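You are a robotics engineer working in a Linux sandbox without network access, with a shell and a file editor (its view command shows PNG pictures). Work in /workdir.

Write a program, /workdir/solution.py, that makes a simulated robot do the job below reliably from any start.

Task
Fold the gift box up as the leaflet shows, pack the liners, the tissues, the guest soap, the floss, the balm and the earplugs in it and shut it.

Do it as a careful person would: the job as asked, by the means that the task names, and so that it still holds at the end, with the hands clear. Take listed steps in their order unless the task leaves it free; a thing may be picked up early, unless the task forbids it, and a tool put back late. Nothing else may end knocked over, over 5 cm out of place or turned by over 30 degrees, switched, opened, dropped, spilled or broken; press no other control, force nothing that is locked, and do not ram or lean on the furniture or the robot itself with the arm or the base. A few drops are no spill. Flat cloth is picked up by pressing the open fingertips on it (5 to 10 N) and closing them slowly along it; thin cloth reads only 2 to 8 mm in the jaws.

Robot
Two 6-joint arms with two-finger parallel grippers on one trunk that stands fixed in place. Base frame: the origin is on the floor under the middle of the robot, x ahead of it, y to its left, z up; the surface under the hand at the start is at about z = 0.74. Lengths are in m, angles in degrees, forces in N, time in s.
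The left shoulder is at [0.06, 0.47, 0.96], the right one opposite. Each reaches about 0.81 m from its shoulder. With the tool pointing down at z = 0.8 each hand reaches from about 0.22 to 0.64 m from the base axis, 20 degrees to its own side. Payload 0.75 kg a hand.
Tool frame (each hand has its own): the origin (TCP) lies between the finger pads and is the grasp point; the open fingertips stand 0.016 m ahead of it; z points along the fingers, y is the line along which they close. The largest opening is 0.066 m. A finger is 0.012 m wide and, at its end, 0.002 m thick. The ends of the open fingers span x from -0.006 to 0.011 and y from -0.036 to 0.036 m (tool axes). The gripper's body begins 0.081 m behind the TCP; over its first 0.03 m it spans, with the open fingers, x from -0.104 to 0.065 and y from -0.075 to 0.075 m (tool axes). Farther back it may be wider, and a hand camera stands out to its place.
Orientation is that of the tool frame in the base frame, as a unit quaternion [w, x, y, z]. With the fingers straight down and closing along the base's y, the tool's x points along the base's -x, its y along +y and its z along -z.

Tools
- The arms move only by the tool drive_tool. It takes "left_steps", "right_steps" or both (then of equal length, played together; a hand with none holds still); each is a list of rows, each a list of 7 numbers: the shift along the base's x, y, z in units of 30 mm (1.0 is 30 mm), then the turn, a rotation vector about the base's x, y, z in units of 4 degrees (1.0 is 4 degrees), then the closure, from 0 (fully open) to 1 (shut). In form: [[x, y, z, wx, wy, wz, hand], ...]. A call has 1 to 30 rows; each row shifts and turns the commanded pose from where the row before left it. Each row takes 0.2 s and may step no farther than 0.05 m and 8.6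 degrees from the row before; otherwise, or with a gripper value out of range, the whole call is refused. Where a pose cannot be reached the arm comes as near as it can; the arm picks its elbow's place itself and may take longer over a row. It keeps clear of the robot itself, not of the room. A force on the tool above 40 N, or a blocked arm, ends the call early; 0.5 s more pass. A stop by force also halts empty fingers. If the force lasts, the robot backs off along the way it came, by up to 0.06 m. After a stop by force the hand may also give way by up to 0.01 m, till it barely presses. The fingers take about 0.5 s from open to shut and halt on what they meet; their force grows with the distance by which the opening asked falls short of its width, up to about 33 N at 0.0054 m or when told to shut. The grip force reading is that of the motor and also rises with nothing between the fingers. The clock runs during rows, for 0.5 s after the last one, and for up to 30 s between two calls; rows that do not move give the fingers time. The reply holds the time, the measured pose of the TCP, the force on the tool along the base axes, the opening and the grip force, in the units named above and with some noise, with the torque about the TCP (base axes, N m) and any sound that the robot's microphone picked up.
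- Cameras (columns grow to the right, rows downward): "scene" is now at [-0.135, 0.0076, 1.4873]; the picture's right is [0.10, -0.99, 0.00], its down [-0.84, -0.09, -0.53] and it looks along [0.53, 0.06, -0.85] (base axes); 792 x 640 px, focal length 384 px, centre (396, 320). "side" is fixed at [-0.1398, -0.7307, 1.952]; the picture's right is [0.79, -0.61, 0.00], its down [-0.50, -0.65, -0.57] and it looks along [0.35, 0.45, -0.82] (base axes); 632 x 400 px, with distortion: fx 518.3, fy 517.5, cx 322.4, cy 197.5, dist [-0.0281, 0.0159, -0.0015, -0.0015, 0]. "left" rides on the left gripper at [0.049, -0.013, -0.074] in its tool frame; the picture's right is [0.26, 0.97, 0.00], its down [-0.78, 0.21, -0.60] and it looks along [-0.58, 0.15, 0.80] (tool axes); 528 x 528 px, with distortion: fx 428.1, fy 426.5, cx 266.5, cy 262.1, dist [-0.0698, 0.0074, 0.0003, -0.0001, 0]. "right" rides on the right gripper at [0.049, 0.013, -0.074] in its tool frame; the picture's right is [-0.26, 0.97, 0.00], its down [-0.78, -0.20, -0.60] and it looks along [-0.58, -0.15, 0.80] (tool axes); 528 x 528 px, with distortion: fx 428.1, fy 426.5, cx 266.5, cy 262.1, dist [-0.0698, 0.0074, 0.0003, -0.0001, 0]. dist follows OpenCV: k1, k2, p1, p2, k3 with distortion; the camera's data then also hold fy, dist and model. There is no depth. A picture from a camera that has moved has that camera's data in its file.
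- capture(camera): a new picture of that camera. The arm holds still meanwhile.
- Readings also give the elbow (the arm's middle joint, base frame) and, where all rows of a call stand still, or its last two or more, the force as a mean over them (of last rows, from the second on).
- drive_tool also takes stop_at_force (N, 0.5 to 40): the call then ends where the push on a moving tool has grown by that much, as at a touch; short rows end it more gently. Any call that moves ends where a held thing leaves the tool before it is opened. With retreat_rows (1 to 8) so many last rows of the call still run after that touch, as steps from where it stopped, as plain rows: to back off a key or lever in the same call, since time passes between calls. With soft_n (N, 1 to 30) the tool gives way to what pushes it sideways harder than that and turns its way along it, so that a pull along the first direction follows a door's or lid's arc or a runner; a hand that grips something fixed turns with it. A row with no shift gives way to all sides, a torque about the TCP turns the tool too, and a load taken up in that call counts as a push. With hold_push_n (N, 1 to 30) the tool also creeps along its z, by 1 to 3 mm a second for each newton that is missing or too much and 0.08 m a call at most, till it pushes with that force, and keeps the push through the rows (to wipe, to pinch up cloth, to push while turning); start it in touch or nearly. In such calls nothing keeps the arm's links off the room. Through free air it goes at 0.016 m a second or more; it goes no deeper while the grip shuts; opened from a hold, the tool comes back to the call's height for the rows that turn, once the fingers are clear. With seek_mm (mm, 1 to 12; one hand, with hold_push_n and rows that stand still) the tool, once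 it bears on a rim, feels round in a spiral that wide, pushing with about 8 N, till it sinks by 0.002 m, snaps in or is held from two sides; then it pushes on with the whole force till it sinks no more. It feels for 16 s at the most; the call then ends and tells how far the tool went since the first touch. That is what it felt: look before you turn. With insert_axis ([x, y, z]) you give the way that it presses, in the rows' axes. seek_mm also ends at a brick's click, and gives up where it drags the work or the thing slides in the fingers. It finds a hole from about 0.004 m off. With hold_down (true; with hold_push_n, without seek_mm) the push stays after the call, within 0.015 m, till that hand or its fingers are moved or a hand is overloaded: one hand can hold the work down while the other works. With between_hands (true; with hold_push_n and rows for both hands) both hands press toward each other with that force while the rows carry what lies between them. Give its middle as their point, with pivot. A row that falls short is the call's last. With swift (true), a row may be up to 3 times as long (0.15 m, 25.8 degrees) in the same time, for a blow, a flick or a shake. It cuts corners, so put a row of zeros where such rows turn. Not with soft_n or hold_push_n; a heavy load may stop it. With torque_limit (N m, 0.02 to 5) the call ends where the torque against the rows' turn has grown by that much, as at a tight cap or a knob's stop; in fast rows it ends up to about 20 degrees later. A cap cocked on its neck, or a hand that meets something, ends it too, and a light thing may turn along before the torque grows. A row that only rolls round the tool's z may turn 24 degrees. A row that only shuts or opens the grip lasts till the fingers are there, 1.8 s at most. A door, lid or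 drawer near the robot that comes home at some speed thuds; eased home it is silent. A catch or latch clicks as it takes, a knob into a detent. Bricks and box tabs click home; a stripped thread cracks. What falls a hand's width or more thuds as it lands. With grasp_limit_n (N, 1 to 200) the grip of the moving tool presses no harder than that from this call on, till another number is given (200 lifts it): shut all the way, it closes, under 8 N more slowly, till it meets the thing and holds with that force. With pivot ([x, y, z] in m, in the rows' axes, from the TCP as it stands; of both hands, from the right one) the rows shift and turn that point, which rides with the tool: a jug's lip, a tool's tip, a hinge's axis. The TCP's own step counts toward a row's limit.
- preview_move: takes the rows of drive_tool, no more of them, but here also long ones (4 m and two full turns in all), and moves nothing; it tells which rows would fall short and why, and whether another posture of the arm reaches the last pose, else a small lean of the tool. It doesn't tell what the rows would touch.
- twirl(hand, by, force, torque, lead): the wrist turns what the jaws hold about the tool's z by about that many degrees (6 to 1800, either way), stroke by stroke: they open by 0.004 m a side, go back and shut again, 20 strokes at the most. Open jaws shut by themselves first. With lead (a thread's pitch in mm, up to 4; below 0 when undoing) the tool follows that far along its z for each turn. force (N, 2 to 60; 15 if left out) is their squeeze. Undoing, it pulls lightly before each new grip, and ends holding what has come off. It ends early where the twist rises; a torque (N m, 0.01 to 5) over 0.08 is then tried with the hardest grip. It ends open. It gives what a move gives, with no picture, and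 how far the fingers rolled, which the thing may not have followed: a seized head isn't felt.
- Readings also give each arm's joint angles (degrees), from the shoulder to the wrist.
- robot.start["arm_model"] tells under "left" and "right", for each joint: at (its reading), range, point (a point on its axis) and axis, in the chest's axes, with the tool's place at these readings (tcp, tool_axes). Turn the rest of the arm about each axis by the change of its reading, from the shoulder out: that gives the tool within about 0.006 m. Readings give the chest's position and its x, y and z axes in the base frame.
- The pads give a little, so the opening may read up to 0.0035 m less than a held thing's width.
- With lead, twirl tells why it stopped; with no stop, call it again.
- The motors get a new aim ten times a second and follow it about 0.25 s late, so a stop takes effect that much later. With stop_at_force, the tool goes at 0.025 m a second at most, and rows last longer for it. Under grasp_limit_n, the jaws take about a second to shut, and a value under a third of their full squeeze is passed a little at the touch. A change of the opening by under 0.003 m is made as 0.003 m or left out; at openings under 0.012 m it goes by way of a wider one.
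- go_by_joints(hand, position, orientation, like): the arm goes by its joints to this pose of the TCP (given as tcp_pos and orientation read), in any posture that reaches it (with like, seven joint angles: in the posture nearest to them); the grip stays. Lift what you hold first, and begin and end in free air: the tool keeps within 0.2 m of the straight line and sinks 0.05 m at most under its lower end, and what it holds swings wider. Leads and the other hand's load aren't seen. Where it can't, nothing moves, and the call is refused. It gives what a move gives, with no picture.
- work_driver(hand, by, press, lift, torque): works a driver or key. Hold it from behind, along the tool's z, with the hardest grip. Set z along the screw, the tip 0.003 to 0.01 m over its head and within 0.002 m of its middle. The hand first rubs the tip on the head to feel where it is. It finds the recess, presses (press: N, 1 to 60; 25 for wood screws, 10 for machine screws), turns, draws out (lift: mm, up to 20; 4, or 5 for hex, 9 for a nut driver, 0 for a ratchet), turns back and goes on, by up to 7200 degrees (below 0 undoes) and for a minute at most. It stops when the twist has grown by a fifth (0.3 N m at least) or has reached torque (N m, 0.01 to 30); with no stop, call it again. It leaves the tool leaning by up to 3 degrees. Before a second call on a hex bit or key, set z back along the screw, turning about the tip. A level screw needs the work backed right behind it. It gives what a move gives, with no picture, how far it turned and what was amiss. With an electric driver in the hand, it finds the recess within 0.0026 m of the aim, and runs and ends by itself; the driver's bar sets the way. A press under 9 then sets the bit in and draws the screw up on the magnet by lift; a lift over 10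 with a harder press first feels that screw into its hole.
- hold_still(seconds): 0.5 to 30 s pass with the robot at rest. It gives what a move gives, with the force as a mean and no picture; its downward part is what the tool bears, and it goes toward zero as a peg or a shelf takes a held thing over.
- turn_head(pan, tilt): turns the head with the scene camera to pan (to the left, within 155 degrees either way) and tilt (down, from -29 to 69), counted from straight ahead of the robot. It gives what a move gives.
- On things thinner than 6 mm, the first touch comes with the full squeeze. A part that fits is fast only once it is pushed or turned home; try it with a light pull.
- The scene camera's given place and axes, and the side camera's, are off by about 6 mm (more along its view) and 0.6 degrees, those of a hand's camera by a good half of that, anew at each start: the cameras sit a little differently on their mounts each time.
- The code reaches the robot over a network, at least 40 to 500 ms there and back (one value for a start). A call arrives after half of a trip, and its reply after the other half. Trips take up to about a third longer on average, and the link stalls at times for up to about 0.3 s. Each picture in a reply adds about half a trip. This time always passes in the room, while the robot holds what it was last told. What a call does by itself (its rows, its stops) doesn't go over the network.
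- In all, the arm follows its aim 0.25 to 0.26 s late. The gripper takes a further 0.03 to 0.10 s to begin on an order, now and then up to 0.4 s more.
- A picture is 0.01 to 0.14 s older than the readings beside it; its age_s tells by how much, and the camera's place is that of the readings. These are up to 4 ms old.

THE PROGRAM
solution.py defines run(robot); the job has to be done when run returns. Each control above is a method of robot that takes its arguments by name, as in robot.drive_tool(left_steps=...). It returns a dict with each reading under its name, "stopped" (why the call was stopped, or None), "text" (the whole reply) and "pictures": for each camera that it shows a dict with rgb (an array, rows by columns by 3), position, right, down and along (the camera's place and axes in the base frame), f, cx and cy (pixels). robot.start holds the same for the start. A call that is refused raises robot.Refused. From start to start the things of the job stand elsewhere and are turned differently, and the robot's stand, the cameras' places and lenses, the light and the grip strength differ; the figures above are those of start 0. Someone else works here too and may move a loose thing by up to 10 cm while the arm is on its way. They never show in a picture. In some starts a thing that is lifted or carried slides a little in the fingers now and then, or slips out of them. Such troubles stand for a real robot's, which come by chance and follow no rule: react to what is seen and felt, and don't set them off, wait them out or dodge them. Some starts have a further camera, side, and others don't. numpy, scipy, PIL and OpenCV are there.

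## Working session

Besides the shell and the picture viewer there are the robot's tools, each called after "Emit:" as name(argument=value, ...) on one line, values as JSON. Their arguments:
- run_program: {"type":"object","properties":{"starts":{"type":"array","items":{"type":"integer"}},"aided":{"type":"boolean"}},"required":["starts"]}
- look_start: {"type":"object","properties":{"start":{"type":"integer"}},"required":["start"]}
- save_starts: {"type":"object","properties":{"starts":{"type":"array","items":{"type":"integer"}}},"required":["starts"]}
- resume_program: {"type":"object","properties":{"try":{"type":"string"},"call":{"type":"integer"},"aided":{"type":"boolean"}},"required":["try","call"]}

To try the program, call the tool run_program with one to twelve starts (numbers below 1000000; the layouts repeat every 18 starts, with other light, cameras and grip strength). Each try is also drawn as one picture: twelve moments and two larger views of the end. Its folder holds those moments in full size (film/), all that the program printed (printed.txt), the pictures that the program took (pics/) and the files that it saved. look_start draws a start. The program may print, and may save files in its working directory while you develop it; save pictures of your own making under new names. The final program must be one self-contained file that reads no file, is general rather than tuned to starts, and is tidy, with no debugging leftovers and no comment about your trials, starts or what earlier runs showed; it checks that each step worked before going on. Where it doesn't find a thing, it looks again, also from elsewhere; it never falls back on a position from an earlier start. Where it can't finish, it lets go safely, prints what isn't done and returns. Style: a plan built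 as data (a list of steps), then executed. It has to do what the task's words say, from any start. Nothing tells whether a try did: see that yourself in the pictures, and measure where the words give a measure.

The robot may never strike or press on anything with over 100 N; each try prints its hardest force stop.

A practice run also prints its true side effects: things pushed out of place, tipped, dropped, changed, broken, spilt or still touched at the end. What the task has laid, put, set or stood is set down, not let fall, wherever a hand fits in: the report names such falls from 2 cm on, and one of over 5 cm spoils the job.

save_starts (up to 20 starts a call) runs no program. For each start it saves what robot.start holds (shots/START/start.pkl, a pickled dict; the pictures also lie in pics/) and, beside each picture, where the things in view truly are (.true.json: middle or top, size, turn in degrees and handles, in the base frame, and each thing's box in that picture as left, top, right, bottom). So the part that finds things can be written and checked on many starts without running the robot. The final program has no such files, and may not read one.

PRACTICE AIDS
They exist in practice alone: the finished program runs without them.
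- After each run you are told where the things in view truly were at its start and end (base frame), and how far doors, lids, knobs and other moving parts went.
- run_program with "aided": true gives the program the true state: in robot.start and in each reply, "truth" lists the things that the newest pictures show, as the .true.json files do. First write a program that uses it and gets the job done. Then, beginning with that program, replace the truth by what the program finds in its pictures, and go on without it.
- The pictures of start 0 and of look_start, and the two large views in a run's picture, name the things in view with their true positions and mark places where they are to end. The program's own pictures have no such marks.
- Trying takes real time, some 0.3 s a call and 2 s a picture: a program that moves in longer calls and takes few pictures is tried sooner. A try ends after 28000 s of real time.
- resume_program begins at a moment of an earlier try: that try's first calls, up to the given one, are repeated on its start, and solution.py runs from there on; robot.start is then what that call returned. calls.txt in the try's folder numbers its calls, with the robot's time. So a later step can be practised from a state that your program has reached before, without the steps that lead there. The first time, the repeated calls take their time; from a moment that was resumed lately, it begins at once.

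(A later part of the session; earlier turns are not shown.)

```bash
cd /workdir; ls runs/125_start206/pics | head -40; cat src/d_sight.py
```

```text
000_left.json
000_left.png
000_right.json
000_right.png
000_scene.json
000_scene.png
000_side.json
000_side.png
005_scene.json
005_scene.png
007_scene.json
007_scene.png
009_scene.json
009_scene.png
011_right.json
011_right.png
013_right.json
013_right.png
016_right.json
016_right.png
018_right.json
018_right.png
024_scene.json
024_scene.png
026_scene.json
026_scene.png
028_scene.json
028_scene.png
030_right.json
030_right.png
032_right.json
032_right.png
035_right.json
035_right.png
037_right.json
037_right.png
043_scene.json
043_scene.png
045_scene.json
045_scene.png

# ------------------------------------------------------------------- sight

CELL = 4 * MM


class Picture:
    """A camera's picture with its lens and its pose."""

    def __init__(self, data, grey=(1, 1, 1)):
        self.rgb, self.grey = np.asarray(data['rgb'])[..., :3].astype(np.float32), np.array(grey, np.float32)
        self.height, self.width = self.rgb.shape[:2]
        self.focal = np.array([data['f'], data.get('fy', data['f'])], float)
        self.centre = np.array([data['cx'], data['cy']], float)
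        self.dist = np.array(data.get('dist', np.zeros(5)), float)
        axes = np.transpose([data['right'], data['down'], data['along']])
        self.given = self.believed = self.pose = Pose(data['position'], Rotation.from_matrix(axes).as_matrix())
        self.arm = self.joints = None
        soft = gaussian_filter(self.rgb, (0.6, 0.6, 0))
        self.bright = soft.max(2)
        self.red = 300 * (soft[..., 0] - soft[..., 1]) / (soft.sum(2) + 60)
        shade = self.bright / np.percentile(self.bright, 85)
        dark = cv2.morphologyEx(((shade < 0.25) | (shade < 0.45) & (self.red < 27)).astype(np.uint8), cv2.MORPH_OPEN, np.ones((5, 5)))
        self.blind = cv2.dilate(dark, np.ones((5, 5), np.uint8))
        self.glare = ((soft[..., 0] > 246) & (soft[..., 1] > 222)).astype(np.uint8)     # too bright to show the card's colour

    def project(self, points, pose=None):
        pose = pose or self.pose
        q = (np.asarray(points) - pose.p) @ pose.R
        depth = np.maximum(q[..., 2], 1e-3)
        x, y = np.clip(q[..., 0] / depth, -1.6, 1.6), np.clip(q[..., 1] / depth, -1.6, 1.6)
        k1, k2, p1, p2, k3 = self.dist
        r2 = x * x + y * y
        scale = 1 + r2 * (k1 + r2 * (k2 + r2 * k3))
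        bent = np.stack([x * scale + 2 * p1 * x * y + p2 * (r2 + 2 * x * x),
                         y * scale + p1 * (r2 + 2 * y * y) + 2 * p2 * x * y], -1)
        return bent * self.focal + self.centre

    def shows(self, pixels, margin=3):
        return np.all((pixels > margin) & (pixels < [self.width - 1 - margin, self.height - 1 - margin]), -1)

    def card_masks(self):
        """Pixels of the card's colour, and dark ones (the robot), behind which anything may be."""
        level = np.percentile(self.bright, 85)
        dark = cv2.morphologyEx((self.bright < 0.42 * level).astype(np.uint8), cv2.MORPH_OPEN, np.ones((5, 5)))
        red, green, blue = np.moveaxis(gaussian_filter(self.rgb, (1, 1, 0)), 2, 0)
        card = (self.red > 9) & (blue - green > -0.55 * (red - green)) & (dark == 0)
        return card, dark > 0

    def table_colour(self, blank):
        """The colour that the table has around the flat blank, which serves as this camera's grey."""
        pixels = self.project(blank(np.vstack([FLAT_EDGES[0] + margin * FLAT_EDGES[1] for margin in (0.015, 0.03)])))
        columns, rows = pixels[self.shows(pixels) & (sample(self.blind, pixels, 0) == 0)].astype(int).T
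        colours = self.rgb[rows, columns]
        if np.median(colours.max(1)) > 250:     # overexposed, it shows its colour only where it is shaded
            colours = self.rgb[(self.bright > 190) & (self.bright < 248) & (self.red < 0)]
        colour = np.median(colours, 0) if len(colours) else np.ones(3)
        return colour / colour.mean()

    def colours(self):
        """Each pixel's hue, its saturation, and its brightness beside the table's."""
        red, green, blue = np.moveaxis(gaussian_filter(self.rgb, (0.6, 0.6, 0)) / self.grey, 2, 0)
        chroma = (red - green / 2 - blue / 2 + 0.866j * (green - blue)) / (red + green + blue + 30)
        table = self.from_above(self.bright, np.arange(0.22, 0.56, 0.01), np.arange(-0.3, 0.36, 0.01), TABLE)
        level = max(np.percentile(self.bright, 75), np.percentile(np.append(table[table > 0], 0), 60))
        return np.angle(chroma, deg=True), np.abs(chroma), self.bright / min(level, 236)

    def from_above(self, image, xs, ys, height):
        """An image of this picture's size, laid out on a level plane."""
        pixels = self.project(np.stack([*np.meshgrid(xs, ys), np.full((len(ys), len(xs)), height)], -1))
        return (sample(image, pixels) * self.shows(pixels)).astype(np.float32)


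def sample(image, pixels, order=1):
    return map_coordinates(image, [pixels[..., 1], pixels[..., 0]], order=order, mode='nearest')


def find_steps(image, pixels, normals, reach, blind=None):
    """The steepest fall of an image along each normal: where it is and how steep."""
    offsets = np.arange(-reach - 1, reach + 1.01, 0.25)
    probes = pixels[:, None] + normals[:, None] * offsets[None, :, None]
    values = sample(image, probes)
    fall = values[:, :-4] - values[:, 4:]
    if blind is not None:
        fall = fall * (sample(blind, probes[:, 2:-2], 0) == 0)
    best, peak = fall.argmax(1), fall.max(1)
    near = np.abs(np.arange(fall.shape[1]) - best[:, None]) < 8
    weight = np.clip(fall - 0.6 * peak[:, None], 0, None) * near
    shift = weight @ offsets[2:-2] / (weight.sum(1) + 1e-9)
    return pixels + normals * shift[:, None], peak


def search_shape(pictures, weigh, mask, corner, yaws):
    """Tries a shape, given as a mask from above, at every turn and place within reach. Gives the best pose and its match."""
    half, best = 92, (-np.inf, None)
    xs, ys = (np.arange(low - half * CELL, high + half * CELL, CELL) for low, high in ((DECK_FRONT + 0.04, 0.62), (-0.4, 0.38)))
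    evidence = np.clip(sum(picture.from_above(weigh(picture), xs, ys, TABLE + CARD) for picture in pictures), -1, 1)
    shape = mask - 0.5 * (cv2.dilate(mask, np.ones((11, 11), np.uint8)) - mask)
    for yaw in yaws:
        R = rot_z(yaw)[:2, :2]
        template = cv2.warpAffine(shape.astype(np.float32), np.c_[R, R @ corner / CELL + half], (2 * half + 1,) * 2)
        _, score, _, (column, row) = cv2.minMaxLoc(cv2.matchTemplate(evidence, template, cv2.TM_CCORR))
        if score > best[0]:
            best = (score, on_table(xs[column + half], ys[row + half], yaw))
    return best[1], best[0] / mask.sum()


def search_blank(pictures):
    def weigh(picture):
        card, dark = picture.card_masks()
        return np.where(card, 1.0, np.where(dark, 0.0, -1.0))

    return search_shape(pictures, weigh, *flat_mask(CELL, 0.025), np.arange(-180, 180, 3.0))


def match_flat(picture, blank, reaches):
    """Fits the picture's pose to the flat blank's edges. Gives the matches and their typical miss in pixels."""
    points, normals = FLAT_EDGES
    start = blank.inverse() @ picture.pose
    blind = cv2.dilate(picture.card_masks()[1].astype(np.uint8), np.ones((7, 7), np.uint8))
    change = np.zeros(6)

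    def camera(v):
        return Pose(start.p + v[3:] * MM, from_vector(v[:3]) @ start.R)

    for reach in reaches:
        pixels = picture.project(points, camera(change))
        across = unit(picture.project(points + 1e-4 * normals, camera(change)) - pixels)
        found, peak = find_steps(picture.red, pixels, across, reach, blind)
        good = picture.shows(pixels, 5) & (peak > 3.5)
        if good.sum() < 25:
            return None, np.inf
        matches = points[good], found[good], across[good]

        def misses(v):
            return np.r_[edge_misses(picture, camera(v), matches), v[:3] * reach * 0.04, v[3:] * reach * 0.012]

        change = least_squares(misses, change, loss='cauchy', f_scale=max(0.3, reach / 5), max_nfev=15).x
    picture.pose = blank @ camera(change)
    return matches, np.median(np.abs(edge_misses(picture, camera(change), matches)))


def edge_misses(picture, camera, matches):
    points, found, across = matches
    return np.sum((picture.project(points, camera) - found) * across, 1)


def finger_edges():
    """Points on the open fingers' outline as a hand's camera sees it, with the outline's direction."""
    points, directions = [], []
    for s in (1, -1):
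        far, near = np.array([-2.16, s * 33.14, 16.6]), np.array([7.36, s * 33.1, 16.4])
        outer = np.array([7.36, s * 36.96, 16.4])
        far_edge, outer_edge = np.array([-0.371, s * 0.105, -1]), np.array([0.201, s * 0.433, -1])
        points += [far + far_edge * t for t in np.linspace(3, 30, 10)]
        points += [far + (near - far) * t for t in np.linspace(0.15, 0.85, 8)]
        points += [outer + outer_edge * t for t in np.linspace(3, 14, 8)]
        directions += [s * far_edge] * 10 + [s * (far - near)] * 8 + [-s * outer_edge] * 8
    return np.array(points) * MM, unit(directions) * MM


def match_fingers(arm, pictures):
    """Finds the open fingers, the only thing that is dark in all of a hand's pictures."""
    picture, brightest = pictures[0], np.max([p.bright for p in pictures], 0)
    points, directions = finger_edges()
    darkness = -np.minimum(brightest, 0.6 * np.percentile(brightest, 70))
    errors = arm.errors.copy()

    def outline(errors):
        pixels = picture.project(points, arm.mount(errors))
        along = unit(picture.project(points + 0.1 * directions, arm.mount(errors)) - pixels)
        return pixels, np.c_[-along[:, 1], along[:, 0]]

    shifts = np.stack(np.meshgrid(*[np.arange(-12, 12.1, 1.0)] * 3), -1).reshape(-1, 3)
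    errors[9:12] = 0
    across = outline(errors)[1]
    tried = picture.project(points[None] - shifts[:, None] * MM, arm.mount(errors))
    errors[9:12] = shifts[np.argmax((sample(darkness, tried - 4 * across) - sample(darkness, tried + 4 * across)).sum(1))]
    for reach in (7, 4, 3):
        pixels, across = outline(errors)
        found, peak = find_steps(darkness, pixels, across, reach)
        good = picture.shows(pixels) & (peak > 10)
        matches = points[good], found[good], across[good]

        def misses(shift):
            return np.r_[edge_misses(picture, arm.mount(np.r_[errors[:9], shift]), matches), 0.05 * shift]

        errors[9:12] = least_squares(misses, errors[9:12], loss='cauchy', f_scale=max(0.5, reach / 4)).x
    return matches


ERROR_SPREAD = np.array([1.2, 0.7, 0.8, 3.5, 2.0, 2.5, 0.25, 0.25, 0.25, 4.0, 4.0, 4.0, 3.0, 3.0, 2.0, 0.3, 0.3])


def calibrate(arms, views, blank, fingers):
    """Fits the arms' errors and the blank's pose to all matched hand pictures. Gives that pose."""
    first = np.array([blank.p[0] / MM, blank.p[1] / MM, yaw_of(blank)])
    bent = [picture.joints + FLEX * picture.arm.loads(picture.joints) for picture, _ in views]

    def view_misses(x):
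        back = on_table(x[0] * MM, x[1] * MM, x[2]).inverse()
        errors = dict(zip(arms, x[3:].reshape(len(arms), -1)))
        ends = {arm: (back @ arm.base(errors[arm]), arm.mount(errors[arm])) for arm in arms}
        for (picture, matches), q in zip(views, bent):
            base, mount = ends[picture.arm]
            yield edge_misses(picture, base @ picture.arm.forward(q + errors[picture.arm][:6]) @ mount, matches)

    def misses(x):
        parts = [miss * min(1.0, np.sqrt(40 / len(miss))) for miss in view_misses(x)] + [(x[:3] - first) / [30, 30, 6]]
        for arm, errors in zip(arms, x[3:].reshape(len(arms), -1)):
            parts.append(errors / ERROR_SPREAD)
            if arm in fingers:
                picture, matches = fingers[arm]
                parts.append(0.7 * edge_misses(picture, arm.mount(errors), matches))
        return np.concatenate(parts)

    x = least_squares(misses, np.r_[first, np.concatenate([arm.errors for arm in arms])], loss='soft_l1', max_nfev=20).x
    for arm, errors in zip(arms, x[3:].reshape(len(arms), -1)):
        arm.errors = errors
    return on_table(x[0] * MM, x[1] * MM, x[2])
```

View /workdir/runs/125_start206/film.png

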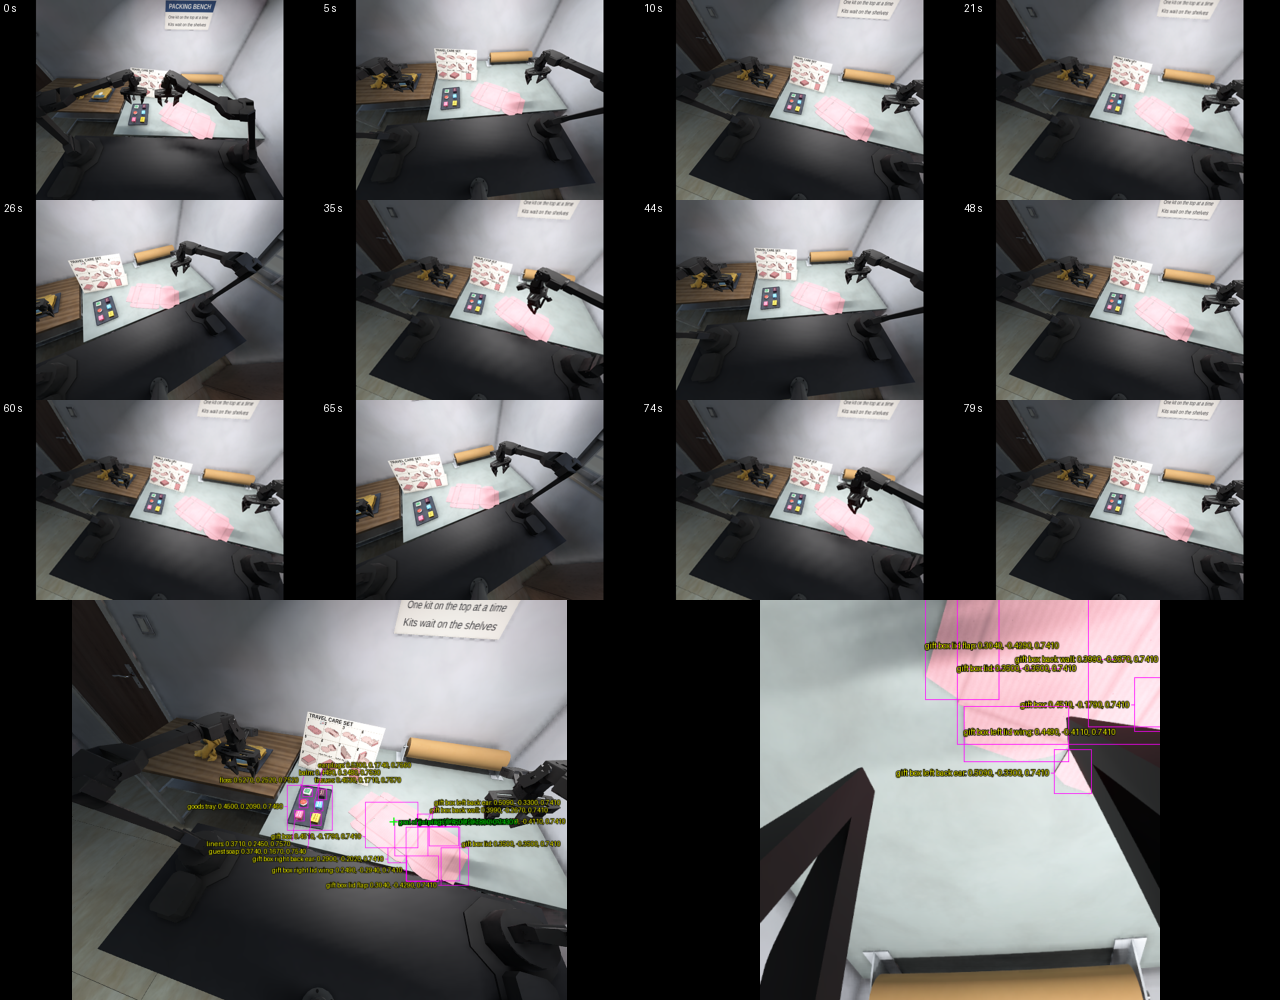

